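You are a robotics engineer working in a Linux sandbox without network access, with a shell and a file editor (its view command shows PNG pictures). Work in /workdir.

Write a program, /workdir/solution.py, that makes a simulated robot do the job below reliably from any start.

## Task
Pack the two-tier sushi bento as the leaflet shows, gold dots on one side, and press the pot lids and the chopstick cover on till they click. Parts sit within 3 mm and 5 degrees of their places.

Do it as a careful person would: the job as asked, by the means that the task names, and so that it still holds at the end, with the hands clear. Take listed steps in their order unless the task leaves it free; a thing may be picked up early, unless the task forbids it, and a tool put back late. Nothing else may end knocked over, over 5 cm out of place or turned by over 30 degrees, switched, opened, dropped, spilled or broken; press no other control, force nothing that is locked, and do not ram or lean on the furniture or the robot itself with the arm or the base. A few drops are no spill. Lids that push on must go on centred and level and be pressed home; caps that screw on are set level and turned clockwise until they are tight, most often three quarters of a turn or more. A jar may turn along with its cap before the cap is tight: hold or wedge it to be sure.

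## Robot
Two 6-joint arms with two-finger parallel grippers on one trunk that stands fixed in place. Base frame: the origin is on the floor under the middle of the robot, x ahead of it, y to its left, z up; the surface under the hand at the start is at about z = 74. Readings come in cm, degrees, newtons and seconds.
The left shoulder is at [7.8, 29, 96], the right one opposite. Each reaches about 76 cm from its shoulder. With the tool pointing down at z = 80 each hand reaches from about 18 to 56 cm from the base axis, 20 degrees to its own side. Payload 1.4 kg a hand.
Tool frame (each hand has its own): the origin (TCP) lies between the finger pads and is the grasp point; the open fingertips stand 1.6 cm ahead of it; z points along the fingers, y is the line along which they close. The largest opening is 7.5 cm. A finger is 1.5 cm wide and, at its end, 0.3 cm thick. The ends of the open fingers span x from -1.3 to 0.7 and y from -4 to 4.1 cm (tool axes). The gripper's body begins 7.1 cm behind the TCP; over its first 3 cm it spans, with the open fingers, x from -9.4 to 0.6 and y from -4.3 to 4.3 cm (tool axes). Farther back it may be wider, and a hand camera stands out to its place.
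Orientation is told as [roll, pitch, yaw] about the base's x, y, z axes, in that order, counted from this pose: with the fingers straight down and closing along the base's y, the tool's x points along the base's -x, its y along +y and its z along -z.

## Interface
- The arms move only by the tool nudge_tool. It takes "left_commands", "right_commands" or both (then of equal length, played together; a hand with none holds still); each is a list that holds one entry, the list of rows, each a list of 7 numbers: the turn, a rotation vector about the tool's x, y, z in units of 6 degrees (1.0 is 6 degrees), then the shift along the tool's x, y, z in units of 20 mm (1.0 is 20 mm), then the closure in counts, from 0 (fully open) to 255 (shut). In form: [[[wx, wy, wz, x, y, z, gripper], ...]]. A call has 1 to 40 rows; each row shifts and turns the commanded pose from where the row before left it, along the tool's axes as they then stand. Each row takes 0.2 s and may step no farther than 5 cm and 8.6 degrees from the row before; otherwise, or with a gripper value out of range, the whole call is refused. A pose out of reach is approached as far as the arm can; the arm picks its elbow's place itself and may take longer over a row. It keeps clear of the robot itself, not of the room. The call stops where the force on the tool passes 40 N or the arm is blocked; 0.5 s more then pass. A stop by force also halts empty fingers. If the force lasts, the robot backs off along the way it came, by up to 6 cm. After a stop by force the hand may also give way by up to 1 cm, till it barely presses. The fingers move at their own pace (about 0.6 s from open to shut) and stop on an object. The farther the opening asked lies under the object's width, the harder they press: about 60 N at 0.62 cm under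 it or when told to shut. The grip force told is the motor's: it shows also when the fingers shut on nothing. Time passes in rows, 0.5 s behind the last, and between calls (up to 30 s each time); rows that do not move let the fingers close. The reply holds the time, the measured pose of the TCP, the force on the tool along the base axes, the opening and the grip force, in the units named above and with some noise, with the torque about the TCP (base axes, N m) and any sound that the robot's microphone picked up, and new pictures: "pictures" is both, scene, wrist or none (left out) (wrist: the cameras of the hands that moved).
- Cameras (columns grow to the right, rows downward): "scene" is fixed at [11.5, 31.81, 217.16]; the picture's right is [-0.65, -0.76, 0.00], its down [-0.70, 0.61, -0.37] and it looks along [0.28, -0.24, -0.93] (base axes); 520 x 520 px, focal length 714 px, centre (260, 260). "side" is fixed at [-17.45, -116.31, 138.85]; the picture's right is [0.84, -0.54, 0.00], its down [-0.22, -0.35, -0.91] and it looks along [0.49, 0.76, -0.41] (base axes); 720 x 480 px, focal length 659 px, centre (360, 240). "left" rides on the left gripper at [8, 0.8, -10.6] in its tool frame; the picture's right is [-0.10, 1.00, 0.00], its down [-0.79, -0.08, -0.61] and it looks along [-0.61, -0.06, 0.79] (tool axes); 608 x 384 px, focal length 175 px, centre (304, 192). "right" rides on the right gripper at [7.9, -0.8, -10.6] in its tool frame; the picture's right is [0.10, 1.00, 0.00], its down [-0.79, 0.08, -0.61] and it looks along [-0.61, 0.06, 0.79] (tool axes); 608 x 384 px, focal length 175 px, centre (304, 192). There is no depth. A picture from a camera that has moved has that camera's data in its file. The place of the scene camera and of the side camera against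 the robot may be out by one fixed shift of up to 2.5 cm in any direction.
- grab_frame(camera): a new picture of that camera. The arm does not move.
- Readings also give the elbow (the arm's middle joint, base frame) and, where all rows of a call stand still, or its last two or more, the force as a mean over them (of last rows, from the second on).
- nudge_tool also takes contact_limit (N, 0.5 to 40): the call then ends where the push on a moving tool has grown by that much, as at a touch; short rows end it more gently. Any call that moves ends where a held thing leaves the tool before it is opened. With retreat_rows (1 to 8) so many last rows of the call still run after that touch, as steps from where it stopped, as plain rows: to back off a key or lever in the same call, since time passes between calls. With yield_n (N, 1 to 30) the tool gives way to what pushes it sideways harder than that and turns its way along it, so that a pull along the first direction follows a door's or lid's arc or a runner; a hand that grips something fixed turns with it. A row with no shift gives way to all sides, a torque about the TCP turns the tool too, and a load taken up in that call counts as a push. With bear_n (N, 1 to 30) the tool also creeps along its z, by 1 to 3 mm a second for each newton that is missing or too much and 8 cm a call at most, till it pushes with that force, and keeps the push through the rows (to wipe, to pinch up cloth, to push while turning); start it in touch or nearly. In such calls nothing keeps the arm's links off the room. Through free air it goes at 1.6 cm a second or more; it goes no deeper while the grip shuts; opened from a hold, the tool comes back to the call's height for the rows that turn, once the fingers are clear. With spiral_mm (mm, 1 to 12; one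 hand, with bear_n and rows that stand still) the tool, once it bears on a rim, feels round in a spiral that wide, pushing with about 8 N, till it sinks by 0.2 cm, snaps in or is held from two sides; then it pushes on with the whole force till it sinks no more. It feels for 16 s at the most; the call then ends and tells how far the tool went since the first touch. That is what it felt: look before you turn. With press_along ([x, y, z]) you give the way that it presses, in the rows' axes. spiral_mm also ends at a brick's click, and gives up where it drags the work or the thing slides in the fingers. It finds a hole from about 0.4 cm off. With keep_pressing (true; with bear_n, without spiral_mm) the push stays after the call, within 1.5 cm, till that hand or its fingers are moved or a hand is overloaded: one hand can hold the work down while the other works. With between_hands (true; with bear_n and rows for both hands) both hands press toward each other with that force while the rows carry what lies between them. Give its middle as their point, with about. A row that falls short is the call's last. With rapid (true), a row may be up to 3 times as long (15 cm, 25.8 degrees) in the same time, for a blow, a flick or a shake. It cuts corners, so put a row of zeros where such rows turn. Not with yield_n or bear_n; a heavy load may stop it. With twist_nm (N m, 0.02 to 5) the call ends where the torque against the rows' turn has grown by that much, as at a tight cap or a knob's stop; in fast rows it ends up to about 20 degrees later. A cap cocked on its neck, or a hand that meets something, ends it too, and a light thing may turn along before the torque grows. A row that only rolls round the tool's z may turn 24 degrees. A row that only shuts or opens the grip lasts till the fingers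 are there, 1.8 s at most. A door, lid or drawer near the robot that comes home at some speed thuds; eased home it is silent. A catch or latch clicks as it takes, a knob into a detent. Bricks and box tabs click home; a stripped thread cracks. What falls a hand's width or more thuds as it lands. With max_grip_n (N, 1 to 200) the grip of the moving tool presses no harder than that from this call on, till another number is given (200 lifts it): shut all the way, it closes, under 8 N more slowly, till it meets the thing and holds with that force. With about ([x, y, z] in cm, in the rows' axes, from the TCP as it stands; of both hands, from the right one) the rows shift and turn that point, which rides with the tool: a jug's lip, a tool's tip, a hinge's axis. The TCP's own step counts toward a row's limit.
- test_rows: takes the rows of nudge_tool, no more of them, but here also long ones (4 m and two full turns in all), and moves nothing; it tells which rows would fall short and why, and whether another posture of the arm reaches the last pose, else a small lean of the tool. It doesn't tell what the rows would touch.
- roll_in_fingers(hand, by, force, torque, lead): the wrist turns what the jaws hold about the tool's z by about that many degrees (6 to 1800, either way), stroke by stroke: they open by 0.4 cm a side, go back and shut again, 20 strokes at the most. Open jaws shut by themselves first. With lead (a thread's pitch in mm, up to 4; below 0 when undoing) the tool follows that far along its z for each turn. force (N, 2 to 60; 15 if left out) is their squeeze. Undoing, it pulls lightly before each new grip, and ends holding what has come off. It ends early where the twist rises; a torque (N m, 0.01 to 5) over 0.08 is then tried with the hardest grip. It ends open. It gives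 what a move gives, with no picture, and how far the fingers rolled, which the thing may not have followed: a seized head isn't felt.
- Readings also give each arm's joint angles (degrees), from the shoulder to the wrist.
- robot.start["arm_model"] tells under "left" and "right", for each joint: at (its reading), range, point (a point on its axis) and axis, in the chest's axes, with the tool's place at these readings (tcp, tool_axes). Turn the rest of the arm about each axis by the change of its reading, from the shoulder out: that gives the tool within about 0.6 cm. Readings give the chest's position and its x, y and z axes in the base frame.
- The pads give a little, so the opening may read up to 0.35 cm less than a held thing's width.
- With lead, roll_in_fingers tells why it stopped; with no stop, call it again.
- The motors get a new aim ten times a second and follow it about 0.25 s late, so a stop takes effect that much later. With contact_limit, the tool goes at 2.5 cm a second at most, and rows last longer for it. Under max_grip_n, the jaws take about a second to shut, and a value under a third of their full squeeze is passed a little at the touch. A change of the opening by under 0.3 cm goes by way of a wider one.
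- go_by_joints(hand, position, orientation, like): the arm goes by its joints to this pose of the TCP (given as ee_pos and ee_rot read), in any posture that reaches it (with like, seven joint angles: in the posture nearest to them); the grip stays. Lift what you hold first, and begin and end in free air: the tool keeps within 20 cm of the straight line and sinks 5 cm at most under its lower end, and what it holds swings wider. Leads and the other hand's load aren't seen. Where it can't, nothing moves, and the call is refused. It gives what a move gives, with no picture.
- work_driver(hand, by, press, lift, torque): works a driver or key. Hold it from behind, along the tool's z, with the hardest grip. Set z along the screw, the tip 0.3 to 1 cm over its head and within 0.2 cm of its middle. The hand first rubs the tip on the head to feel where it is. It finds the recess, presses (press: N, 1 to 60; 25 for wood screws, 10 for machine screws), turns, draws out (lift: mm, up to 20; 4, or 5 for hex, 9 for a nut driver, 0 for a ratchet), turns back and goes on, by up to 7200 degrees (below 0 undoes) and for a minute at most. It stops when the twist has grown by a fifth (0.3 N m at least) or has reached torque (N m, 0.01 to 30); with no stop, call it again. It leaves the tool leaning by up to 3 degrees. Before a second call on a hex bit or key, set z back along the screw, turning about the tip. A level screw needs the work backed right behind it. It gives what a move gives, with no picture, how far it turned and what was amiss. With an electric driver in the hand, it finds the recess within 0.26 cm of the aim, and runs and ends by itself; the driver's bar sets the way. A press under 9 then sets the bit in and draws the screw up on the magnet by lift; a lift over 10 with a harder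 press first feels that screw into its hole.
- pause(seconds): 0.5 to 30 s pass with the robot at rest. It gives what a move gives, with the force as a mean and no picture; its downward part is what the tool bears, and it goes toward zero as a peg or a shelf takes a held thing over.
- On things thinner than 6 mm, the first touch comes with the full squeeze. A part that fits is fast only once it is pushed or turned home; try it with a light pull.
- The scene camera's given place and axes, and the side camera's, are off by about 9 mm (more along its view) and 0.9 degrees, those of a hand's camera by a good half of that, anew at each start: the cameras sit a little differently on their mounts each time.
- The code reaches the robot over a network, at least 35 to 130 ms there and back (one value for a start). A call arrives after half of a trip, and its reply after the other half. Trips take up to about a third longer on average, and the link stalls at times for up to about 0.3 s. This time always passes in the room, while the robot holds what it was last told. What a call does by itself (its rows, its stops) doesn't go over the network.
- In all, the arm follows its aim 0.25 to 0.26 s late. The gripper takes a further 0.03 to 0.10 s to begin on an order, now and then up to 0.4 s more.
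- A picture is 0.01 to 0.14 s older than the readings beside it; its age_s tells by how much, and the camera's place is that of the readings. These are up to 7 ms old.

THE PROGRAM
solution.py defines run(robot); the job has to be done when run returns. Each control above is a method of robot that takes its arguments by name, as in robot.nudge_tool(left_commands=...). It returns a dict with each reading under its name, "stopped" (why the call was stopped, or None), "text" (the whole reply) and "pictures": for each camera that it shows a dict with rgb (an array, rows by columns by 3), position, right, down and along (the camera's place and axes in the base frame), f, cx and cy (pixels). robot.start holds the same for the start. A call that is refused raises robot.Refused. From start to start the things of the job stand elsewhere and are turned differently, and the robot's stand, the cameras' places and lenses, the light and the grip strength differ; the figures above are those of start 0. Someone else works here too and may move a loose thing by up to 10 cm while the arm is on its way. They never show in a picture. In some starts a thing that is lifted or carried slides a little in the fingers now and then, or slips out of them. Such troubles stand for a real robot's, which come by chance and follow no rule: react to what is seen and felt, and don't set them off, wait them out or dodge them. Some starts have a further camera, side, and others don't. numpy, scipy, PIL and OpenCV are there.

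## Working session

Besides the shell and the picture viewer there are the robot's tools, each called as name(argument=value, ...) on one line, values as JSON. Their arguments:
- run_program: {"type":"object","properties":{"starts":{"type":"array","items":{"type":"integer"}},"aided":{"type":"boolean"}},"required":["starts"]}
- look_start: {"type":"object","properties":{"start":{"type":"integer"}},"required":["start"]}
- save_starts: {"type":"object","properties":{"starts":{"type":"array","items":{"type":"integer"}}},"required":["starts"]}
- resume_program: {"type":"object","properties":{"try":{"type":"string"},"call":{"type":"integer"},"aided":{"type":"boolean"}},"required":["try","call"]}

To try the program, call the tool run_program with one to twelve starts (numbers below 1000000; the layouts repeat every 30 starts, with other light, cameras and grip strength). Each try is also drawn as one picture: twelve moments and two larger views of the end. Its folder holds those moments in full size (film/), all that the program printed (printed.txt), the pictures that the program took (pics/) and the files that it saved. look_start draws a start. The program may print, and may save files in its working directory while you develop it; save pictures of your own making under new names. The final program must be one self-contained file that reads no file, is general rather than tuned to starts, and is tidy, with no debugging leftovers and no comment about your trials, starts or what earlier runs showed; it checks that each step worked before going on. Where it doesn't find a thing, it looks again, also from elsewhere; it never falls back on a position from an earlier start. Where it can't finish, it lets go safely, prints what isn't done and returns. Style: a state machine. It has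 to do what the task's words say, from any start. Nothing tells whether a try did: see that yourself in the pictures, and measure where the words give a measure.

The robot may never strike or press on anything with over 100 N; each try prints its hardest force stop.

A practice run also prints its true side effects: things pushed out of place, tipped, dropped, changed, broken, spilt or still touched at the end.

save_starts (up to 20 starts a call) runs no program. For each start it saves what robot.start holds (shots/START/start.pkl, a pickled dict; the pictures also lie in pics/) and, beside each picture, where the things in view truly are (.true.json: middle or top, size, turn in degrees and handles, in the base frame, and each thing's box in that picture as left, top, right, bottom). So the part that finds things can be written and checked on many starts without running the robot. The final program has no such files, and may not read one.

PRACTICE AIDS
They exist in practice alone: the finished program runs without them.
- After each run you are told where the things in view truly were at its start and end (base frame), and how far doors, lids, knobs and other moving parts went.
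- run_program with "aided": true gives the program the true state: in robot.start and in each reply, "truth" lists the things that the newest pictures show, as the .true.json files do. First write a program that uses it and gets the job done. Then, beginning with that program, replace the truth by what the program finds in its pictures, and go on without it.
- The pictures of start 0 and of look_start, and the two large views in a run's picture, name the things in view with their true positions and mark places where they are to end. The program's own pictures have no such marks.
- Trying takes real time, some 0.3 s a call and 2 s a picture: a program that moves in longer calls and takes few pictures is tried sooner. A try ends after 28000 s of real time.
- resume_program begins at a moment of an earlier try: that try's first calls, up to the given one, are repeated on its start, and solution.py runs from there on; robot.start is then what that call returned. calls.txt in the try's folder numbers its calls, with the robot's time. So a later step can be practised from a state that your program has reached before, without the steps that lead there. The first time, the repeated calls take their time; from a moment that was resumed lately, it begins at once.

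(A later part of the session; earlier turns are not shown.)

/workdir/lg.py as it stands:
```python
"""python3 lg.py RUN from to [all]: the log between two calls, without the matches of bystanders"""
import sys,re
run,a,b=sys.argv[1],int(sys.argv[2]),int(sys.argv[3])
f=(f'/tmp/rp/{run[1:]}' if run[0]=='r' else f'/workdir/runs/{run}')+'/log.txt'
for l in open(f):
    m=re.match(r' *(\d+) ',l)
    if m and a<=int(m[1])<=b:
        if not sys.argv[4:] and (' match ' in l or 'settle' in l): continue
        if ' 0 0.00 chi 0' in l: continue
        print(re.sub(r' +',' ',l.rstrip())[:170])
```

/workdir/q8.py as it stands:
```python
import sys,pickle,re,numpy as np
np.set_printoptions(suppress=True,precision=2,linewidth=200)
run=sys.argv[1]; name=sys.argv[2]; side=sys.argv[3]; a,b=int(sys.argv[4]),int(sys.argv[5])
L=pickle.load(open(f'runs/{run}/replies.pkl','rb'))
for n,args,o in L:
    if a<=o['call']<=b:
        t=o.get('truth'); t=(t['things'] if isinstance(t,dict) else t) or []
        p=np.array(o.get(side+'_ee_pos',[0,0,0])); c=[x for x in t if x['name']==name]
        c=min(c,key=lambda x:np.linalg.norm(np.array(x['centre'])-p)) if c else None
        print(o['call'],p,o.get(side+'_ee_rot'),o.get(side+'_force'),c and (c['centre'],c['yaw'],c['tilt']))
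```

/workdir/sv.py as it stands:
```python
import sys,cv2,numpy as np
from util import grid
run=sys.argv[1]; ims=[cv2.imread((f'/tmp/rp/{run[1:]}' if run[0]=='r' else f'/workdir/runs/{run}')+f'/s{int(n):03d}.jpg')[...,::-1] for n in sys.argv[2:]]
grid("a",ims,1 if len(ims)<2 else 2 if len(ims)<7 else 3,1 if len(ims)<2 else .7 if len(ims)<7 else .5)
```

```bash
cd /workdir && python lg.py 028_start16 156 232 | grep -vE "rise|swing|route" | cut -c1-150; python q8.py 028_start16 'bento divider' left 158 230 | awk 'NR%3==0'
```

```text
 156 snap 37 ['divider'] [None]
 156 TRUTH divider [ 0.35 0.01 -0.31] yaw 0.6 lean 1.0/1
 156 in hand [-0.33 0. -0.32 0. -0.29 0. ]
 156 STATE CARRY 20 divider real 340
 158 STATE SET_DOWN 20 divider real 352
 159 snap 38 ['divider', 'black tier'] [None, True]
 159 TRUTH divider [-0.76 -0.02 -0.4 ] yaw 1.7 lean 0.2/1 rel [-0.79 -0.03 -0.39]
 159 TRUTH black tier [ 0.04 0.02 -0.02] yaw 0.3 lean 0.2/0
 159 align 4.30: 0.30 5.86 1.4
 162 descend 5.25 aside 0.01 held 0.07 -0.06 [-0.6, 0.1, -0.3]
 163 descend 4.58 aside 0.09 held 0.15 -0.12 [0.5, 0.7, 0.8]
 164 descend 4.26 aside 0.06 held 0.05 -0.05 [0.0, -0.1, -0.8]
 168 snap 39 ['divider', 'black tier'] [None, True]
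 168 TRUTH divider [-0.73 0.07 -0.32] yaw 1.1 lean 0.2/1 rel [-0.78 0.03 -0.3 ]
 168 TRUTH black tier [ 0.05 0.04 -0.02] yaw 0.2 lean 0.1/0
 168 align 4.30: 0.12 4.24 0.1
 170 descend 4.16 aside 0.07 held 0.14 0.18 [-0.5, -0.1, -0.4]
 171 descend 3.81 aside 0.17 held 0.07 0.13 [0.9, -0.3, 0.0]
 172 descend 3.39 aside 0.05 held 0.05 -0.12 [0.5, 0.6, -0.6]
 173 descend 3.20 aside 0.16 held 0.17 0.11 [0.4, 0.2, 1.1]
 174 snap 40 ['divider', 'black tier'] [None, True]
 174 TRUTH divider [-0.7 0.06 -0.4 ] yaw 1.2 lean 0.1/2 rel [-0.75 0.02 -0.38]
 174 TRUTH black tier [ 0.04 0.04 -0.02] yaw 0.3 lean 0.1/0
 174 seated? [0. 0.] [ 0.14 0.07 3.26 -0.07 -0.21 -0.02] 0
 175 snap 41 ['divider', 'black tier'] [None, True]
 175 TRUTH divider [-0.72 0.06 -0.4 ] yaw 1.3 lean 0.1/2 rel [-0.75 0.02 -0.38]
 175 TRUTH black tier [ 0.04 0.04 -0.02] yaw 0.3 lean 0.1/0
 175 align 3.35: 0.16 3.26 0.2
 178 descend 3.23 aside 0.16 held 0.28 0.20 [0.4, 0.2, 0.4]
 179 descend 3.17 aside 0.14 held 0.39 0.46 [-0.9, -0.6, 1.6]
 180 descend 3.12 aside 0.24 held 0.59 0.73 [0.4, 0.6, 2.1]
 181 descend 3.05 aside 0.38 held 0.98 0.98 [-0.7, -0.3, 2.7]
 182 descend 2.97 aside 0.46 held 1.44 1.22 [-0.9, 0.0, 4.4]
 184 descend 2.98 aside 0.53 held 0.65 0.65 [0.6, 0.6, 1.9]
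 185 descend 2.90 aside 0.56 held 1.22 1.19 [-0.7, -0.1, 3.0]
 186 descend 2.85 aside 0.59 held 1.82 1.74 [-1.6, -0.2, 4.9]
 188 snap 42 ['divider', 'black tier'] [None, True]
 188 TRUTH divider [-0.7 0.09 -0.43] yaw 1.5 lean 1.3/3 rel [-0.73 0.05 -0.41]
 188 TRUTH black tier [ 0.03 0.05 -0.02] yaw 0.3 lean 0.1/0
 188 seated? [0. 0.] [ 0.7 0.17 3.13 -0.01 -1.38 0.24] 0
 190 snap 43 ['divider', 'black tier'] [None, True]
 190 TRUTH divider [-0.68 0.1 -0.42] yaw 1.6 lean 1.0/3 rel [-0.7 0.05 -0.4 ]
 190 TRUTH black tier [ 0.03 0.05 -0.02] yaw 0.2 lean 0.1/0
 190 align 3.35: 0.64 3.74 1.1
 194 descend 3.31 aside 0.03 held 0.14 0.02 [-0.6, 1.3, 0.0]
 195 snap 44 ['divider', 'black tier'] [None, True]
 195 TRUTH divider [-0.76 0.06 -0.37] yaw 1.3 lean 0.4/1 rel [-0.79 0.01 -0.35]
 195 TRUTH black tier [ 0.04 0.04 -0.02] yaw 0.2 lean 0.1/0
 195 align 3.35: 0.14 3.29 0.3
 198 descend 3.20 aside 0.10 held 0.18 0.17 [-1.2, -0.6, 0.0]
 199 descend 3.11 aside 0.22 held 0.35 0.38 [-1.0, -0.7, 1.8]
 200 descend 3.07 aside 0.29 held 0.57 0.64 [0.0, -0.5, 2.1]
 201 descend 3.00 aside 0.41 held 0.99 0.88 [-1.5, -1.4, 2.2]
 202 descend 2.95 aside 0.47 held 1.47 1.15 [-0.7, 0.3, 3.8]
 204 descend 2.96 aside 0.59 held 0.56 0.62 [0.0, -0.5, 3.2]
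 205 descend 2.86 aside 0.58 held 1.16 1.15 [-2.6, -0.9, 3.6]
 206 descend 2.77 aside 0.57 held 1.76 1.67 [-3.9, -0.4, 5.5]
 208 snap 45 ['divider', 'black tier'] [None, True]
 208 TRUTH divider [-0.66 0.05 -0.52] yaw 1.4 lean 1.8/3 rel [-0.6 0.01 -0.5 ]
 208 TRUTH black tier [-0.06 0.04 -0.02] yaw 0.2 lean 0.1/0
 208 seated? [0. 0.] [ 0.73 0.14 3.04 0.31 -1.81 0.17] 0
 210 snap 46 ['divider', 'black tier'] [None, True]
 210 TRUTH divider [-0.69 0.05 -0.39] yaw 1.3 lean 1.7/3 rel [-0.64 0.01 -0.37]
 210 TRUTH black tier [-0.05 0.05 -0.02] yaw 0.2 lean 0.1/0
 210 align 3.35: 0.70 3.77 1.7
 213 descend 3.38 aside 0.09 held 0.13 0.05 [0.0, 0.3, -0.4]
 216 snap 47 ['divider', 'black tier'] [None, True]
 216 TRUTH divider [-0.72 0.06 -0.42] yaw 1.0 lean 0.2/2 rel [-0.67 0. -0.4 ]
 216 TRUTH black tier [-0.05 0.06 -0.02] yaw 0.2 lean 0.1/0
 216 align 3.35: 0.16 3.24 0.3
 219 descend 3.18 aside 0.04 held 0.10 0.21 [-0.5, 0.0, 0.4]
 220 descend 3.04 aside 0.32 held 0.40 0.39 [-0.4, -0.3, 1.4]
 221 descend 3.00 aside 0.33 held 0.49 0.54 [-0.7, 0.4, 1.4]
 222 descend 3.00 aside 0.37 held 0.83 0.82 [-1.6, -1.1, 1.7]
 223 descend 2.93 aside 0.45 held 1.28 1.07 [-0.8, -0.7, 3.9]
 224 descend 2.90 aside 0.45 held 1.74 1.32 [-0.6, 0.4, 3.8]
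 226 descend 2.90 aside 0.54 held 0.64 0.64 [-0.7, -0.9, 3.1]
 227 descend 2.83 aside 0.55 held 1.20 1.19 [-0.9, -0.5, 4.2]
 229 snap 48 ['divider', 'black tier'] [None, True]
 229 TRUTH divider [-0.71 0.09 -0.55] yaw 0.9 lean 1.6/3 rel [-0.65 0.01 -0.53]
 229 TRUTH black tier [-0.05 0.08 -0.02] yaw 0.2 lean 0.1/0
 229 seated? [0. 0.09] [ 0.69 0.25 3.01 0.3 -1.62 -0.3 ] 0
 232 snap 49 ['divider', 'black tier'] [None, True]
 232 TRUTH divider [-0.7 0.08 -0.39] yaw 1.0 lean 1.6/3 rel [-0.66 -0.01 -0.37]
 232 TRUTH black tier [-0.04 0.09 -0.02] yaw 0.1 lean 0.1/0
 232 align 3.35: 0.79 4.17 1.6
160 [19.16 32.68 99.  ] [-0.2, -15.2, 11.9] [0.2, -0.9, 0.1] ([39.0, 20.3, 75.9], -91.0, 9)
163 [19.16 32.68 99.  ] [-0.2, -15.2, 11.9] [0.1, -0.5, -0.9] ([39.0, 20.3, 75.9], -91.0, 9)
166 [19.16 32.68 99.  ] [-0.2, -15.2, 12.0] [-0.9, -0.3, -0.3] ([39.0, 20.3, 75.9], -91.0, 9)
169 [19.16 32.68 98.99] [-0.2, -15.2, 11.9] [-0.2, 0.1, 0.2] ([39.0, 20.3, 75.9], -91.0, 9)
172 [19.16 32.68 98.99] [-0.2, -15.2, 12.0] [-0.1, -1.0, 0.5] ([39.0, 20.3, 75.9], -91.0, 9)
175 [19.16 32.68 98.99] [-0.2, -15.2, 12.0] [-0.6, 0.5, 0.2] ([39.0, 20.3, 75.9], -91.0, 9)
178 [19.16 32.68 98.99] [-0.2, -15.2, 12.0] [-0.2, 0.0, 0.2] ([39.0, 20.3, 75.9], -91.0, 9)
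181 [19.16 32.68 98.99] [-0.2, -15.2, 12.0] [-0.5, 0.8, 0.0] ([39.0, 20.3, 75.9], -91.0, 9)
184 [19.15 32.68 98.99] [-0.2, -15.2, 12.0] [-0.1, 0.3, 0.8] ([39.0, 20.3, 75.9], -91.0, 9)
187 [19.15 32.68 98.99] [-0.2, -15.2, 12.0] [0.5, -0.1, 0.0] ([39.0, 20.3, 75.9], -91.0, 9)
190 [19.15 32.68 98.99] [-0.2, -15.2, 12.0] [-0.8, -0.5, 0.4] ([39.0, 20.3, 75.9], -91.0, 9)
193 [19.15 32.68 98.99] [-0.2, -15.2, 12.0] [0.7, 0.5, -0.3] ([39.0, 20.3, 75.9], -91.0, 9)
196 [19.15 32.68 98.99] [-0.2, -15.2, 12.0] [0.2, -0.7, -0.5] ([39.0, 20.3, 75.9], -91.0, 9)
199 [19.15 32.69 98.99] [-0.2, -15.2, 12.0] [-1.2, 0.1, 0.6] ([39.0, 20.3, 75.9], -91.0, 9)
202 [19.15 32.68 98.99] [-0.2, -15.2, 12.0] [0.1, 0.9, -0.4] ([39.0, 20.3, 75.9], -91.0, 9)
205 [19.16 32.68 99.  ] [-0.2, -15.2, 12.0] [-0.3, 0.4, -0.7] ([39.0, 20.3, 75.9], -91.0, 9)
208 [19.16 32.67 99.  ] [-0.2, -15.2, 12.0] [-0.8, -0.1, 0.3] ([39.0, 20.3, 75.9], -91.0, 9)
211 [19.16 32.68 99.  ] [-0.2, -15.1, 12.0] [-0.6, 0.5, -0.1] ([39.0, 20.3, 75.9], -91.0, 9)
214 [19.16 32.68 99.  ] [-0.2, -15.1, 12.0] [0.2, 0.4, -0.6] ([39.0, 20.3, 75.9], -91.0, 9)
217 [19.16 32.68 99.  ] [-0.2, -15.1, 12.0] [-0.3, 0.0, 0.6] ([39.0, 20.3, 75.9], -91.0, 9)
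220 [19.16 32.68 99.  ] [-0.2, -15.1, 12.0] [-0.1, 0.6, 0.1] ([39.0, 20.3, 75.9], -91.0, 9)
223 [19.16 32.68 99.  ] [-0.2, -15.1, 12.0] [0.7, -0.1, -0.6] ([39.0, 20.3, 75.9], -91.0, 9)
226 [19.16 32.68 99.  ] [-0.2, -15.1, 12.0] [-0.4, 0.7, 0.4] ([39.0, 20.3, 75.9], -91.0, 9)
229 [19.16 32.68 99.  ] [-0.2, -15.1, 12.0] [0.2, 1.0, -0.1] ([39.0, 20.3, 75.9], -91.0, 9)
```

```bash
cd /workdir && python sv.py 028_start16 34 36 37 39 && python lg.py 028_start16 125 170 all | grep -E "match divider|snap|TRUTH div|STATE|move" | cut -c1-150
```

```text
 127 match divider 93 0.98 chi 4 blur 2.5 [ 0.31 -0. -0.11 -0.78 -1.1 -0.21]
 127 match divider 95 0.54 chi 5 blur 1.0 [-0.05 0.08 0. -0.19 -0.03 -0.12]
 127 snap 33 ['divider'] [True]
 127 TRUTH divider [-0.28 -0.24 0.02] yaw 0.7 lean 3.1/0
 127 STATE PLAN 20 divider real 279
 127 move divider right 3.4 black tier [ -4.25 0. 2.94 0. -24.87 0. ]
 127 STATE APPROACH 20 divider real 279
 131 match divider 72 0.93 chi 5 blur 2.9 [ 0.3 0.06 0.28 1.05 0.06 -0.11]
 131 match divider 43 0.69 chi 4 blur 1.0 [-0.1 0.07 -0.06 0.4 0.11 -0.08]
 131 snap 34 ['divider'] [True]
 131 TRUTH divider [-0.28 -0.18 0.03] yaw 0.6 lean 2.0/0
 136 match divider 29 0.79 chi 2 blur 2.8 [-0.12 -0.34 0.07 0.05 -0.03 -0.13]
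 136 match divider 35 0.38 chi 5 blur 1.6 [ 0.24 0.12 0.29 -0.13 -0.33 0.06]
 136 snap 35 ['divider'] [True]
 136 TRUTH divider [-0.27 -0.18 0.03] yaw 0.7 lean 1.8/0
 143 STATE GRASP 20 divider real 317
 144 match divider 69 0.77 chi 3 blur 3.1 [ 0.1 -0. 0.09 0.58 0.43 0.04]
 144 match divider 28 0.49 chi 4 blur 1.1 [-0.04 0.11 0. 0.15 0.08 -0.11]
 144 snap 36 ['divider'] [True]
 144 TRUTH divider [-0.27 -0.13 0.03] yaw 0.7 lean 1.3/0
 156 match divider 9 1.00 chi 5 blur 3.2 [ 0.28 0.04 0.41 -0.14 1.94 0.64]
 156 match divider 41 0.56 chi 7 blur 2.7 [ 0.49 0.32 0.37 -0.55 -0.45 0.54]
 156 snap 37 ['divider'] [None]
 156 TRUTH divider [ 0.35 0.01 -0.31] yaw 0.6 lean 1.0/1
 156 STATE CARRY 20 divider real 340
 158 STATE SET_DOWN 20 divider real 352
 159 match divider 9 1.00 chi 5 blur 3.2 [ 0.25 -0. 0.41 -0.37 1.91 0.42]
 159 match divider 46 0.74 chi 1 blur 0.7 [ 0.01 0.04 -0.01 -0.07 0.02 0.14]
 159 snap 38 ['divider', 'black tier'] [None, True]
 159 TRUTH divider [-0.76 -0.02 -0.4 ] yaw 1.7 lean 0.2/1 rel [-0.79 -0.03 -0.39]
 168 match divider 8 1.00 chi 5 blur 3.2 [ 0.26 -0. 0.42 -0.36 1.98 0.5 ]
 168 match divider 45 0.68 chi 1 blur 0.7 [ 0. 0.04 -0.02 -0.03 0.03 0.14]
 168 snap 39 ['divider', 'black tier'] [None, True]
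 168 TRUTH divider [-0.73 0.07 -0.32] yaw 1.1 lean 0.2/1 rel [-0.78 0.03 -0.3 ]
```

View /workdir/v/a.png

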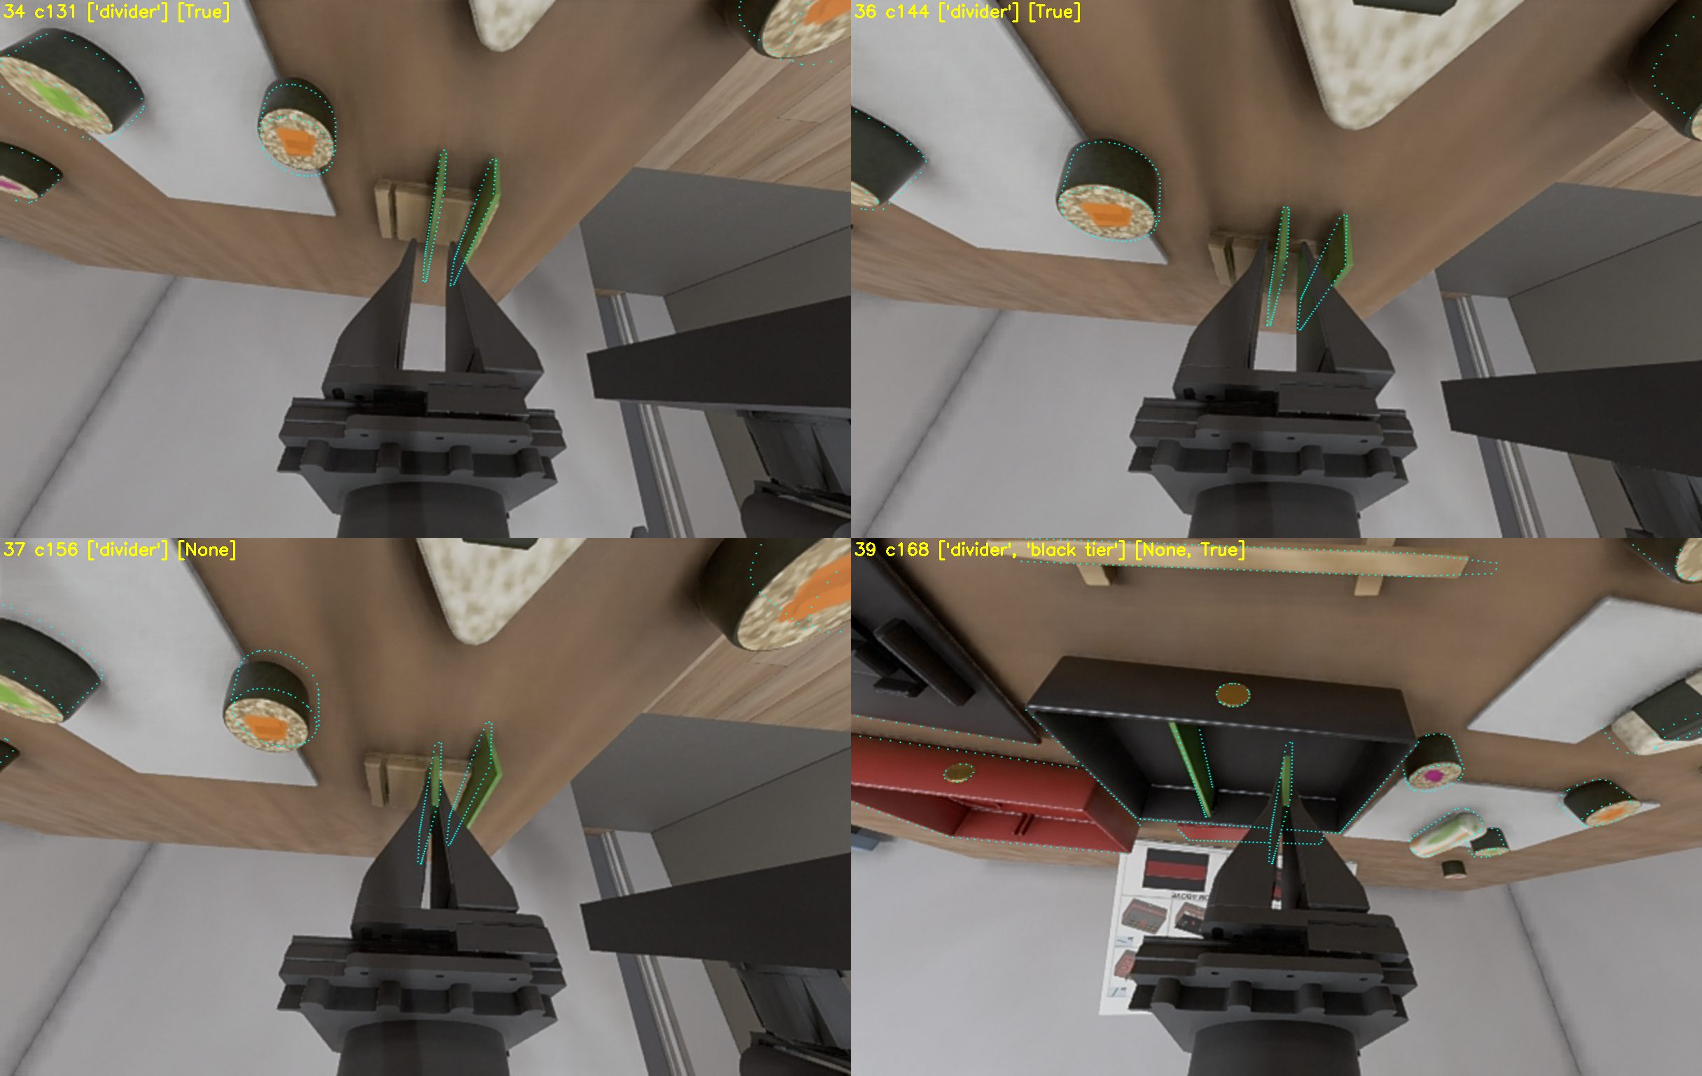

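```bash
cd /workdir && python lg.py 028_start16 131 156 all | grep -vE "match|TRUTH" | cut -c1-150; python q8.py 028_start16 'bento divider' right 136 160
```

```text
 131 snap 34 ['divider'] [True]
 131 settle [ 0.27 -0.03 -0.13 1.44 -0.11 -0.23] [ 0.01 -0.03 -0.31]
 132 settle [ 0.45 0.49 -0.02 -0.73 0.92 -0.06] [ 0.34 0.28 -0.04]
 133 settle [-0.59 -0.24 -0.32 0.65 -1.13 -0.57] [ 0.14 -0.06 -0.57]
 134 settle held back [0.39 0.18 0.63]
 136 snap 35 ['divider'] [True]
 136 settle [ 0.42 0.95 -0.23 -1.53 1.66 0.36] [ 0.16 -0.03 0.1 ]
 137 settle [ 0.13 0.19 -0.08 -0.28 0.25 0.06] [0.48 0.09 0.07]
 138 settle [-0.21 -0.05 -0.1 0.19 -0.27 -0.14] [ 0.35 -0.18 -0.36]
 139 settle [ 0.15 0.02 0.15 -0.11 0.13 0.01] [ 0.27 -0.24 -0.37]
 140 descend 1.48 aside 0.11 held 0.34 -0.11 [-2.4, -1.9, 0.2]
 141 descend 0.65 aside 0.12 held 0.11 -0.24 [0.6, 1.0, -0.1]
 142 descend 0.21 aside 0.16 held 0.14 0.17 [-1.0, -1.3, 0.2]
 143 descend -0.51 aside 0.32 held 0.28 -0.35 [-3.4, -2.9, 0.4]
 143 STATE GRASP 20 divider real 317
 144 snap 36 ['divider'] [True]
 144 settle [ 0.52 0.16 0.32 0.5 -0.2 -0.11] [0.22 0.04 0.11]
 145 settle [-0.22 -0.12 -0.15 0.56 -0.41 -0.11] [ 0.02 -0.1 -0.07]
 146 settle [ 0.42 0.3 0.28 -0.86 0.4 0.18] [0.26 0.08 0.38]
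 147 settle [-0.83 -0.33 -1.01 0.8 -1.05 -0.48] [ 0.25 0.01 -0.07]
 148 settle [ 0.04 -0.04 0.19 0.09 -0.02 -0.04] [ 0.05 -0.22 -0.69]
 149 settle [ 0.35 0.11 0.2 -0.17 0.39 0.2 ] [0.32 0.19 0.46]
 150 settle [-0.59 -0.1 -0.62 0.6 -0.64 -0.34] [ 0.18 -0.15 -0.38]
 152 width 0.22 0.3 53.6 [ 0.33 0.09 0.32 -0.27 0.29 0.21]
 153 rise [-0.03 -0.01 1.13]
 154 rise [-0.1 -0.09 1.46]
 155 rise [-0.09 -0.15 2.16]
 156 snap 37 ['divider'] [None]
 156 in hand [-0.33 0. -0.32 0. -0.29 0. ]
 156 STATE CARRY 20 divider real 340
136 [41.74 16.47 80.67] [-1.1, -27.7, 90.1] [0.2, 2.1, 0.2] ([43.0, 20.3, 75.9], -91.0, 0)
137 [42.4  16.8  80.68] [-2.5, -29.0, 90.6] [-0.5, -1.7, -0.1] ([43.0, 20.3, 75.9], -91.0, 0)
138 [42.62 17.09 80.86] [-3.1, -29.5, 90.9] [-1.7, -0.6, -0.4] ([43.0, 20.3, 75.9], -91.0, 0)
139 [42.54 16.89 80.46] [-2.7, -29.1, 90.7] [-2.4, -2.3, 0.4] ([43.0, 20.3, 75.9], -91.0, 0)
140 [42.64 17.03 79.81] [-2.8, -29.2, 90.8] [-2.4, -1.9, 0.2] ([43.0, 20.3, 75.9], -91.0, 0)
141 [42.48 16.89 78.97] [-2.4, -28.8, 90.6] [0.6, 1.0, -0.1] ([43.0, 20.3, 75.9], -91.0, 0)
142 [42.66 17.01 78.55] [-3.2, -29.5, 90.8] [-1.0, -1.3, 0.2] ([43.0, 20.3, 75.9], -91.0, 0)
143 [42.42 16.72 77.81] [-2.6, -28.9, 90.5] [-3.4, -2.9, 0.4] ([43.0, 20.3, 75.9], -91.0, 0)
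144 [42.43 16.82 77.94] [-2.7, -29.0, 90.6] [-0.5, -1.7, 0.0] ([43.0, 20.3, 75.9], -91.0, 0)
145 [42.67 17.24 78.61] [-2.7, -29.1, 90.6] [-2.5, -2.5, 0.0] ([43.0, 20.3, 75.9], -91.0, 0)
146 [42.26 16.86 77.91] [-1.1, -28.3, 90.2] [2.5, 1.9, -0.5] ([43.0, 20.3, 75.9], -91.0, 0)
147 [42.87 17.41 79.67] [-3.2, -29.7, 91.1] [-1.8, -1.9, -0.9] ([43.0, 20.3, 75.9], -91.0, 0)
148 [42.6  17.15 78.18] [-2.2, -28.7, 90.5] [0.1, 0.3, 0.2] ([43.0, 20.3, 75.9], -91.0, 0)
149 [42.45 16.89 78.02] [-1.8, -28.3, 90.2] [1.4, 2.4, 0.1] ([43.0, 20.3, 75.9], -91.0, 0)
150 [42.65 17.38 79.2 ] [-2.9, -29.3, 90.9] [-2.4, -2.6, 0.9] ([43.0, 20.3, 75.9], -91.0, 0)
151 [42.39 16.88 77.26] [-1.7, -28.2, 90.2] [-0.7, 0.2, 0.0] ([43.0, 20.3, 75.9], -91.0, 0)
152 [42.47 16.95 77.92] [-1.7, -28.4, 90.2] [-0.2, -1.4, -0.5] ([42.5, 20.3, 76.4], -91.0, 1)
153 [42.45 16.93 79.05] [-1.8, -28.5, 90.3] [-1.3, 0.5, 0.0] ([42.5, 20.3, 77.4], -91.0, 1)
154 [42.38 16.84 79.38] [-1.6, -28.3, 90.2] [1.1, 1.3, -0.1] ([42.3, 20.1, 77.7], -91.0, 1)
155 [42.39 16.77 80.08] [-1.7, -28.4, 90.2] [-0.9, -0.9, -0.9] ([42.2, 20.0, 78.4], -91.0, 1)
156 [42.39 16.77 80.08] [-1.7, -28.4, 90.2] [-1.1, -0.9, -0.8] ([42.2, 20.0, 78.4], -91.0, 1)
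157 [42.14 16.46 80.6 ] [-1.2, -27.9, 89.9] [0.1, 0.7, -0.5] ([42.1, 19.8, 78.9], -91.0, 0)
158 [ 46.13 -15.95  83.33] [2.9, -27.4, 2.9] [0.4, -0.1, 0.2] ([51.2, -16.0, 82.2], -177.0, 2)
159 [ 46.13 -15.95  83.32] [2.9, -27.4, 2.9] [0.0, -1.0, 0.5] ([51.2, -16.0, 82.2], -177.0, 1)
160 [ 46.15 -16.09  83.2 ] [2.8, -26.8, 1.7] [-0.6, -0.5, -0.1] ([51.2, -16.2, 82.0], -178.0, 1)
```

```bash
cd /workdir && cat m/d_world.py
```

```text
# ------------------------------------------------------------------------------ the world model

def frame(node):
    return node.world() if node else np.eye(4)


class Node:
    """Something with an uncertain pose in the frame of its parent."""

    def __init__(self, model, parent, pose, sigma):
        self.model, self.parent, self.pose = model, parent, pose
        self.span = model.add(self, sigma)

    def world(self):
        return frame(self.parent) @ self.pose

    def jacobian(self):
        """The step, in the world's axes, that each unknown of the model gives this node."""
        result = self.parent.jacobian() if self.parent else np.zeros((6, len(self.model.covariance)))
        result[:, self.span] += self.own_jacobian()
        return result

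    def own_jacobian(self):
        return adjoint(self.world())

    def correct(self, change):
        self.pose = self.pose @ pose_of(change)

    def put(self, parent, pose, sigma):
        """Forgets what was known, and takes this pose in the world, fixed to this parent."""
        self.parent = parent
        self.pose = inverse(frame(parent)) @ pose
        self.model.forget(self.span, sigma)


class Part(Node):
    def __init__(self, model, kind, pose, sigma):
        super().__init__(model, None, pose, sigma)
        self.kind, self.facing = kind, 0.0
        model.parts.append(self)

    def __str__(self):
        return self.kind.name

    def base(self):
        """The lowest part of the stack that it belongs to."""
        return self.parent.base() if isinstance(self.parent, Part) else self

    def family(self):
        """The part with all that rides on it."""
        return [self] + [each for part in self.model.parts if part.parent is self for each in part.family()]

    def spin(self, degrees):
        """Turns its own axes about their z."""
        self.pose = self.pose @ turn('z', degrees)
        change, covariance = adjoint(turn('z', -degrees)), self.model.covariance
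        covariance[self.span] = change @ covariance[self.span]
        covariance[:, self.span] = covariance[:, self.span] @ change.T


class Tool(Node):
    """A hand's true pose. Its joints are off by a fixed amount, by sag and by their play, yet the
    fingertips are read nearly right in the middle of the arm's range."""

    OFFSET = [0.1, 1, 1, 3.5, 3, 5]
    SAG = [0.4, 0.4, 0.4, 0.4]
    PLAY = [0.3, 0.15, 0.15, 0.2, 0.2, 0.3]

    def __init__(self, model, foot):
        stand = Node(model, None, shift(*foot, SHOULDER_HEIGHT), spread(1.5, 0.7, 0.8, 1.2))
        super().__init__(model, stand, np.eye(4), self.OFFSET + self.SAG + self.PLAY)
        self.foot, self.errors = foot, np.zeros(self.span.stop - self.span.start)
        self.reading = self.angles = self.twists = None
        self.read(shift(foot[0] + 35, foot[1], TABLE + 6) @ DOWN)
        model.absorb(self, None, Fit(np.zeros(6), np.diag([10.0] * 3 + [0.0] * 3), 0, 0))

    def mixing(self, q):
        """How the errors add up at the joints."""
        forearm, hand = np.sin(np.cumsum(q[1:4])[1:] * DEG)
        levers = [np.sin(q[1] * DEG) + forearm - 1.4, 2 * (forearm - 0.9), 2 * hand, 2 * np.sin(q[4] * DEG)]
        return np.c_[np.eye(6), np.eye(6)[:, 1:5] * levers, np.eye(6)]

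    def read(self, pose):
        """Takes a new reading; the joints that have moved lie anywhere in their play again."""
        angles = backward(self.foot, pose)
        travel = np.full(6, 99.0) if self.angles is None else np.abs(angles - self.angles)
        kept = np.exp(-travel / 1.0 - travel.max() / 10)
        self.errors[-6:] *= kept
        self.model.fade(slice(self.span.stop - 6, self.span.stop), kept, self.PLAY)
        self.reading, self.angles = pose, angles
        self.correct(0.0)

    def correct(self, change):
        self.errors += change
        true, twists = forward((0, 0), self.angles + self.mixing(self.angles) @ self.errors)
        lower = shift(z=-SHOULDER_HEIGHT)
        self.pose = lower @ true @ inverse(forward(self.foot, self.angles)[0]) @ self.reading
        self.twists = adjoint(lower) @ twists @ self.mixing(self.angles) * DEG

    def own_jacobian(self):
        return adjoint(self.parent.world()) @ self.twists

    def angles_for(self, poses):
        """About what the joints read with the tool truly at these poses."""
        return backward((0, 0), shift(z=SHOULDER_HEIGHT) @ inverse(self.parent.world()) @ poses) - self.errors[:6]

    def reading_for(self, pose):
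        angles = self.angles_for(pose)
        return forward(self.foot, angles - self.mixing(angles)[:, 6:] @ self.errors[6:])[0]

    def pose_at(self, angles):
        true = forward((0, 0), angles + self.mixing(angles) @ self.errors)[0]
        return self.parent.world() @ shift(z=-SHOULDER_HEIGHT) @ true


class Model:
    """All nodes with their joint covariance: a Kalman filter over poses."""

    def __init__(self):
        self.nodes, self.parts = [], []
        self.covariance = np.zeros((0, 0))

    def add(self, node, sigma):
        span = slice(len(self.covariance), len(self.covariance) + len(sigma))
        self.covariance = np.pad(self.covariance, (0, len(sigma)))
        self.nodes.append(node)
        self.forget(span, sigma)
        return span

    def fade(self, span, kept, sigma):
        self.covariance[span] *= kept[:, None]
        self.covariance[:, span] *= kept
        self.covariance[span, span] += np.diag((1 - kept ** 2) * np.square(sigma))

    def forget(self, span, sigma):
        self.fade(span, np.zeros(len(sigma)), sigma)

    def hand_over(self, node, parent):
        """Fixes a node to another parent, keeping what is known of its pose."""
        pose, jacobian, _ = self.relation(node, parent)
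        self.covariance[node.span] = jacobian @ self.covariance
        self.covariance[:, node.span] = self.covariance @ jacobian.T
        node.parent, node.pose = parent, pose

    def loosen(self, node, sigma):
        self.covariance[node.span, node.span] += np.diag(np.square(sigma))

    def relation(self, node, other):
        """The node's pose in the other's frame, its jacobian in the node's axes and its covariance."""
        pose = node.world()
        jacobian = adjoint(inverse(pose)) @ (node.jacobian() - (other.jacobian() if other else 0))
        return inverse(frame(other)) @ pose, jacobian, jacobian @ self.covariance @ jacobian.T + 1e-9 * np.eye(6)

    def absorb(self, node, other, fit):
        """Corrects all nodes by a fit of this node in the other's frame."""
        relative, jacobian, prior = self.relation(node, other)
        gain = self.covariance @ jacobian.T @ np.linalg.inv(prior)
        target = relative @ pose_of(fit.step)
        for _ in range(2):
            change = gain @ step_of(inverse(node.world()) @ frame(other) @ target)
            for each in self.nodes:
                if change[each.span].any():
                    each.correct(change[each.span])
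        self.covariance -= gain @ (prior - np.linalg.inv(np.linalg.inv(prior) + fit.information)) @ gain.T
        self.covariance = (self.covariance + self.covariance.T) / 2

    def visible(self, part, eye, points, poses=None):
        """Which points of a part's outline can be told from the eye: no part is in front of them,
        and no large one of the same colours behind. poses holds parts that are taken to lie elsewhere."""
        free = np.ones(len(points), bool)
        middle, rays = points.mean(0), (points - eye) / norm(points - eye)[:, None]
        size, sight = norm(points - middle).max(), (middle - eye) / norm(middle - eye)
        for other in self.parts:
            pose = poses[other] if poses and other in poses else other.world()
            if other is part or norm(np.cross(pose[:3, 3] - eye, sight)) > size + other.kind.radius + other.kind.height:
                continue
            alike = (part.kind.large and other.kind.large and other.parent is None and other.family() == [other]
                     and other.kind.patches[0].colours == part.kind.patches[0].colours)
            local = place(inverse(pose), np.vstack([eye, points + rays * (30 if alike else -0.4)]))
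            for block in other.kind.blocks:
                free &= ~block.hides(local[0], local[1:], 0.12)
        return free

    def fit(self, view, camera, part, members, start, reaches):
        """Fits the outlines of some parts that move as one with this part."""
        relative, _, prior = self.relation(part, camera)
        view.pose = camera.world()
        inner = {each: inverse(part.world()) @ each.world() for each in members + part.family()}

        def contours(pose):
            poses = {each: view.pose @ pose @ inner[each] for each in inner}
            for member in members:
                for outline in member.kind.outlines:
                    points, along = outline_points(view, outline, pose @ inner[member])
                    if len(points) > 2:
                        free = self.visible(member, view.pose[:3, 3], place(poses[member], points), poses)
                        if free.any():
                            yield outline, place(inner[member], points[free]), along[free] @ inner[member][:3, :3].T

        return fit_outlines(view, contours, relative, prior, start, reaches)

    def lay_flat(self, part, host, seat):
        """Takes it as known that a part rests level at the height of this seat."""
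        step = step_of(inverse(part.world()) @ nearest_turn(0, frame(host) @ seat, part.world()))
        information = np.diag([0, 0, 0.03 ** -2, (0.5 * DEG) ** -2, (0.5 * DEG) ** -2, 0])
        prior = self.relation(part, host)[2]
        step = np.linalg.solve(np.linalg.inv(prior) + information, information @ step)
        self.absorb(part, host, Fit(step, information, 0, 0))


# ------------------------------------------------------------------------------------ the hands

def finger_edges(width):
    """Points on the edges of both fingers in the tool's frame, and the way along them."""
    points, along = [], []
    for side in (-1, 1):
        for line, sense in ((FINGER_BACK, -side), (FINGER_FACE, side)):
            line = (line + [0, width / 2, 0]) * [1, side, 1]
            for a, b in zip(line, line[1:]):
                count = max(3, int(norm(b - a) / 0.15))
                points += [a + (b - a) * (k + 0.5) / count for k in range(count)]
                along += [(b - a) * sense] * count
    return np.array(points), np.array(along)


def hide_gripper(view, tool, width):
    """Marks the gripper in a hand camera's view; tool is the tool's pose in the camera's frame."""
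    mirror = -np.sign(inverse(tool)[1, 3])
    for side in (-1, 1):
        finger = np.vstack([FINGER_BACK, FINGER_FACE, [[0.6, 2.6, -7], [-7, 0.4, -5.5], [-7, 2.6, -7]]])
        for piece in ([0, 1, 3, 4, 5], [1, 2, 5, 6, 7, 8, 9]):
            view.cover(place(tool, (finger[piece] + [0, width / 2, 0]) * [1, side, 1]), 2)
    view.cover(place(tool, np.array([[0.7, mirror * (y - width / 2), z] for y in (-2.6, 3.6) for z in (-5.6, -8)])), 2)
    view.cover(place(tool, np.array([[0.7, y, z] for y in (-4.6, 4.6) for z in (-6.9, -13)])), 2)


def fit_fingers(model, pictures, gain, camera, width):
    """Finds a hand camera's mount from the fingers, which stay sharp in the mean of its pictures."""
    view = View(dict(pictures[0], rgb=np.mean([picture['rgb'] for picture in pictures], 0)), gain, camera.world())
    light = np.log(cv2.GaussianBlur(view.rgb.mean(2), (0, 0), 1.2) + 15)
    view.maps['finger',] = np.clip((cv2.dilate(light, np.ones((9, 9), np.uint8)) - light) * 5, 0, 1)
    relative, _, prior = model.relation(camera.parent, camera)
    points, along = finger_edges(width)
    seen = place(relative, points[::3])
    normals = np.cross(seen, along[::3] @ relative[:3, :3].T)[:, :2]
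    normals *= 3 / norm(normals)[:, None]
    shifts = np.mgrid[-1.2:1.21:0.12, -1.2:1.21:0.12, -2.2:2.21:0.2].reshape(3, -1).T
    pixels = view.pixels(seen + shifts[:, None])
    contrast = np.clip(sample(light, pixels + normals) - sample(light, pixels - normals), -0.3, 0.3).mean(1)
    start = np.r_[shifts[contrast.argmax()] @ relative[:3, :3], 0, 0, 0]
    fit = fit_outlines(view, lambda pose: [(Outline(None, ('finger',)), points, along)], relative, prior, start, (4, 3, 2, 2))
    if fit.share > 0.5:
        model.absorb(camera.parent, camera, fit)
    return fit.share > 0.5
```

```bash
cd /workdir && sed -n 1,140p m/a_geometry.py; ls *.py
```

```text
"""Packs the two-tier sushi bento as the leaflet shows.

The program keeps a model of the table: every part has a pose with an uncertainty, and so have the
arms' joint errors and the cameras' mounts. Each picture corrects that model through the outlines of
the parts. A state machine takes the leaflet's steps in order; for each one it looks, plans a grasp,
carries the part, aligns it by sight, sets it in and checks the result.

Lengths are in cm and angles in degrees, but for rotation vectors, which are in radians.
"""
import copy
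import math
from collections import namedtuple
from enum import Enum, auto
from functools import lru_cache
from heapq import heappop, heappush
from itertools import product

import cv2
import numpy as np
from scipy.spatial import ConvexHull
from scipy.spatial.transform import Rotation

TABLE = 74.0
DEG = math.pi / 180
UP = np.array([0.0, 0.0, 1.0])


# ---------------------------------------------------------------------------------------- poses

def shift(x=0.0, y=0.0, z=0.0):
    pose = np.eye(4)
    pose[:3, 3] = x, y, z
    return pose


def turn(axis, degrees):
    """The pose that turns about 'x', 'y' or 'z'; an array of angles gives an array of poses."""
    angle = np.radians(degrees)
    i, j = {'x': (1, 2), 'y': (2, 0), 'z': (0, 1)}[axis]
    pose = np.tile(np.eye(4), np.shape(angle) + (1, 1))
    pose[..., i, i] = pose[..., j, j] = np.cos(angle)
    pose[..., j, i] = np.sin(angle)
    pose[..., i, j] = -np.sin(angle)
    return pose


def upright(x, y, z, yaw=0.0):
    return shift(x, y, z) @ turn('z', yaw)


def pose_of(step):
    """The pose of a step: a shift followed by a rotation vector."""
    pose = shift(*step[:3])
    pose[:3, :3] = cv2.Rodrigues(np.array(step[3:], float))[0]
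    return pose


def step_of(pose):
    return np.r_[pose[:3, 3], Rotation.from_matrix(pose[:3, :3]).as_rotvec()]


def inverse(pose):
    result = np.zeros_like(pose)
    result[..., :3, :3] = np.swapaxes(pose[..., :3, :3], -1, -2)
    result[..., :3, 3:] = -result[..., :3, :3] @ pose[..., :3, 3:]
    result[..., 3, 3] = 1
    return result


def place(pose, points):
    """Points given in the pose's frame, in the frame that the pose is given in."""
    return points @ np.swapaxes(pose[..., :3, :3], -1, -2) + pose[..., None, :3, 3]


def adjoint(pose):
    """Carries a small step from the pose's own axes to the outer ones."""
    result = np.zeros((6, 6))
    result[:3, :3] = result[3:, 3:] = pose[:3, :3]
    result[:3, 3:] = np.cross(pose[:3, 3], pose[:3, :3].T).T
    return result


def yaw_of(pose):
    return math.degrees(math.atan2(pose[1, 0] - pose[0, 1], pose[0, 0] + pose[1, 1]))


def lean_of(pose):
    return math.degrees(math.acos(np.clip(pose[2, 2], -1, 1)))


def wrap(angle, period=360):
    return (angle + period / 2) % period - period / 2


def norm(vectors):
    return np.linalg.norm(vectors, axis=-1)


def spread(along, up, lean, yaw):
    """Standard deviations of a pose: sideways, upward, in lean and in yaw."""
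    return np.array([along, along, up, lean * DEG, lean * DEG, yaw * DEG])


# ----------------------------------------------------------------------------------- kinematics

DOWN = turn('y', 180)
SHOULDER_OUT, SHOULDER_HEIGHT = 2.0, 96.0
UPPER_ARM, FOREARM, WRIST = 26.4, 25.224, 7.39
HAND = np.array([4.4, 0.0, 16.64])
JOINT_LOW, JOINT_HIGH = np.array([-110, -60, 9, -72, -86, -117]), np.array([110, 116, 150, 100.5, 86, 117])
JOINT_SPARE = np.array([0, 2, 4, 2, 5, 5])
JOINT_STIFFNESS = np.array([140, 140, 140, 25, 17, 17])  # N cm for each degree
JOINT_FRICTION = np.array([0, 0.4, 0.2, 0.25, 0.15, 0.1])  # degrees by which a moving joint trails


def forward(foot, q):
    """The tool's pose at joint angles q, and the step that a turn of each joint gives."""
    links = [(shift(*foot, SHOULDER_HEIGHT), 'z', q[0]), (shift(SHOULDER_OUT), 'y', q[1]),
             (shift(z=UPPER_ARM), 'y', q[2]), (shift(z=FOREARM), 'y', q[3]),
             (shift(z=WRIST) @ DOWN, 'x', q[4]), (np.eye(4), 'z', q[5])]
    pose, twists = np.eye(4), []
    for link, axis, angle in links:
        pose = pose @ link @ turn(axis, angle)
        direction = pose[:3, 'xyz'.index(axis)]
        twists.append(np.r_[np.cross(pose[:3, 3], direction), direction])
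    return pose @ DOWN @ shift(*HAND), np.array(twists).T


def backward(foot, pose):
    """The joint angles for a pose of the tool, or for an array of poses; out of reach, the arm points toward it."""
    wrist = pose[..., :3, 3] - pose[..., :3, :3] @ HAND
    dx, dy = wrist[..., 0] - foot[0], wrist[..., 1] - foot[1]
    azimuth = np.degrees(np.arctan2(dy, dx))
    local = turn('z', -azimuth) @ pose
    tilt = np.degrees(np.arctan2(local[..., 0, 2], -local[..., 2, 2]))
    side = np.degrees(np.arcsin(np.clip(local[..., 1, 2], -1, 1)))
    rest = turn('x', -side) @ turn('y', tilt) @ local @ DOWN
    spin = np.degrees(np.arctan2(rest[..., 1, 0], rest[..., 0, 0]))
    out = np.hypot(dx, dy) - SHOULDER_OUT - WRIST * np.sin(tilt * DEG)
    up = wrist[..., 2] - SHOULDER_HEIGHT + WRIST * np.cos(tilt * DEG)
acc.py
build.py
cal.py
ck.py
col1.py
col2.py
crop.py
dev.py
e1.py
e2.py
e3.py
ed.py
f3.py
f4.py
f5.py
far.py
feas.py
feas2.py
fing.py
fit0.py
fit1.py
fit2.py
hand1.py
hyst.py
jm.py
jm2.py
jm3.py
kin0.py
kin1.py
kin2.py
kin3.py
ld.py
leaf.py
leaf2.py
leaf3.py
leaf4.py
leaf5.py
leaf6.py
leaf7.py
leaf8.py
lg.py
lib.py
meas0.py
meas1.py
meas1b.py
meas2.py
meas3.py
meas4.py
meas5.py
meas6.py
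one.py
prof.py
q1.py
q2.py
q3.py
q4.py
q5.py
q6.py
q7.py
q8.py
q9.py
rep.py
rp.py
rr.py
sc1.py
solution.py
st.py
stiff.py
sv.py
t1.py
tl.py
util.py
x_cam.py
x_dither.py
x_drag.py
x_last.py
x_q.py
x_short.py
x_skip.py
```

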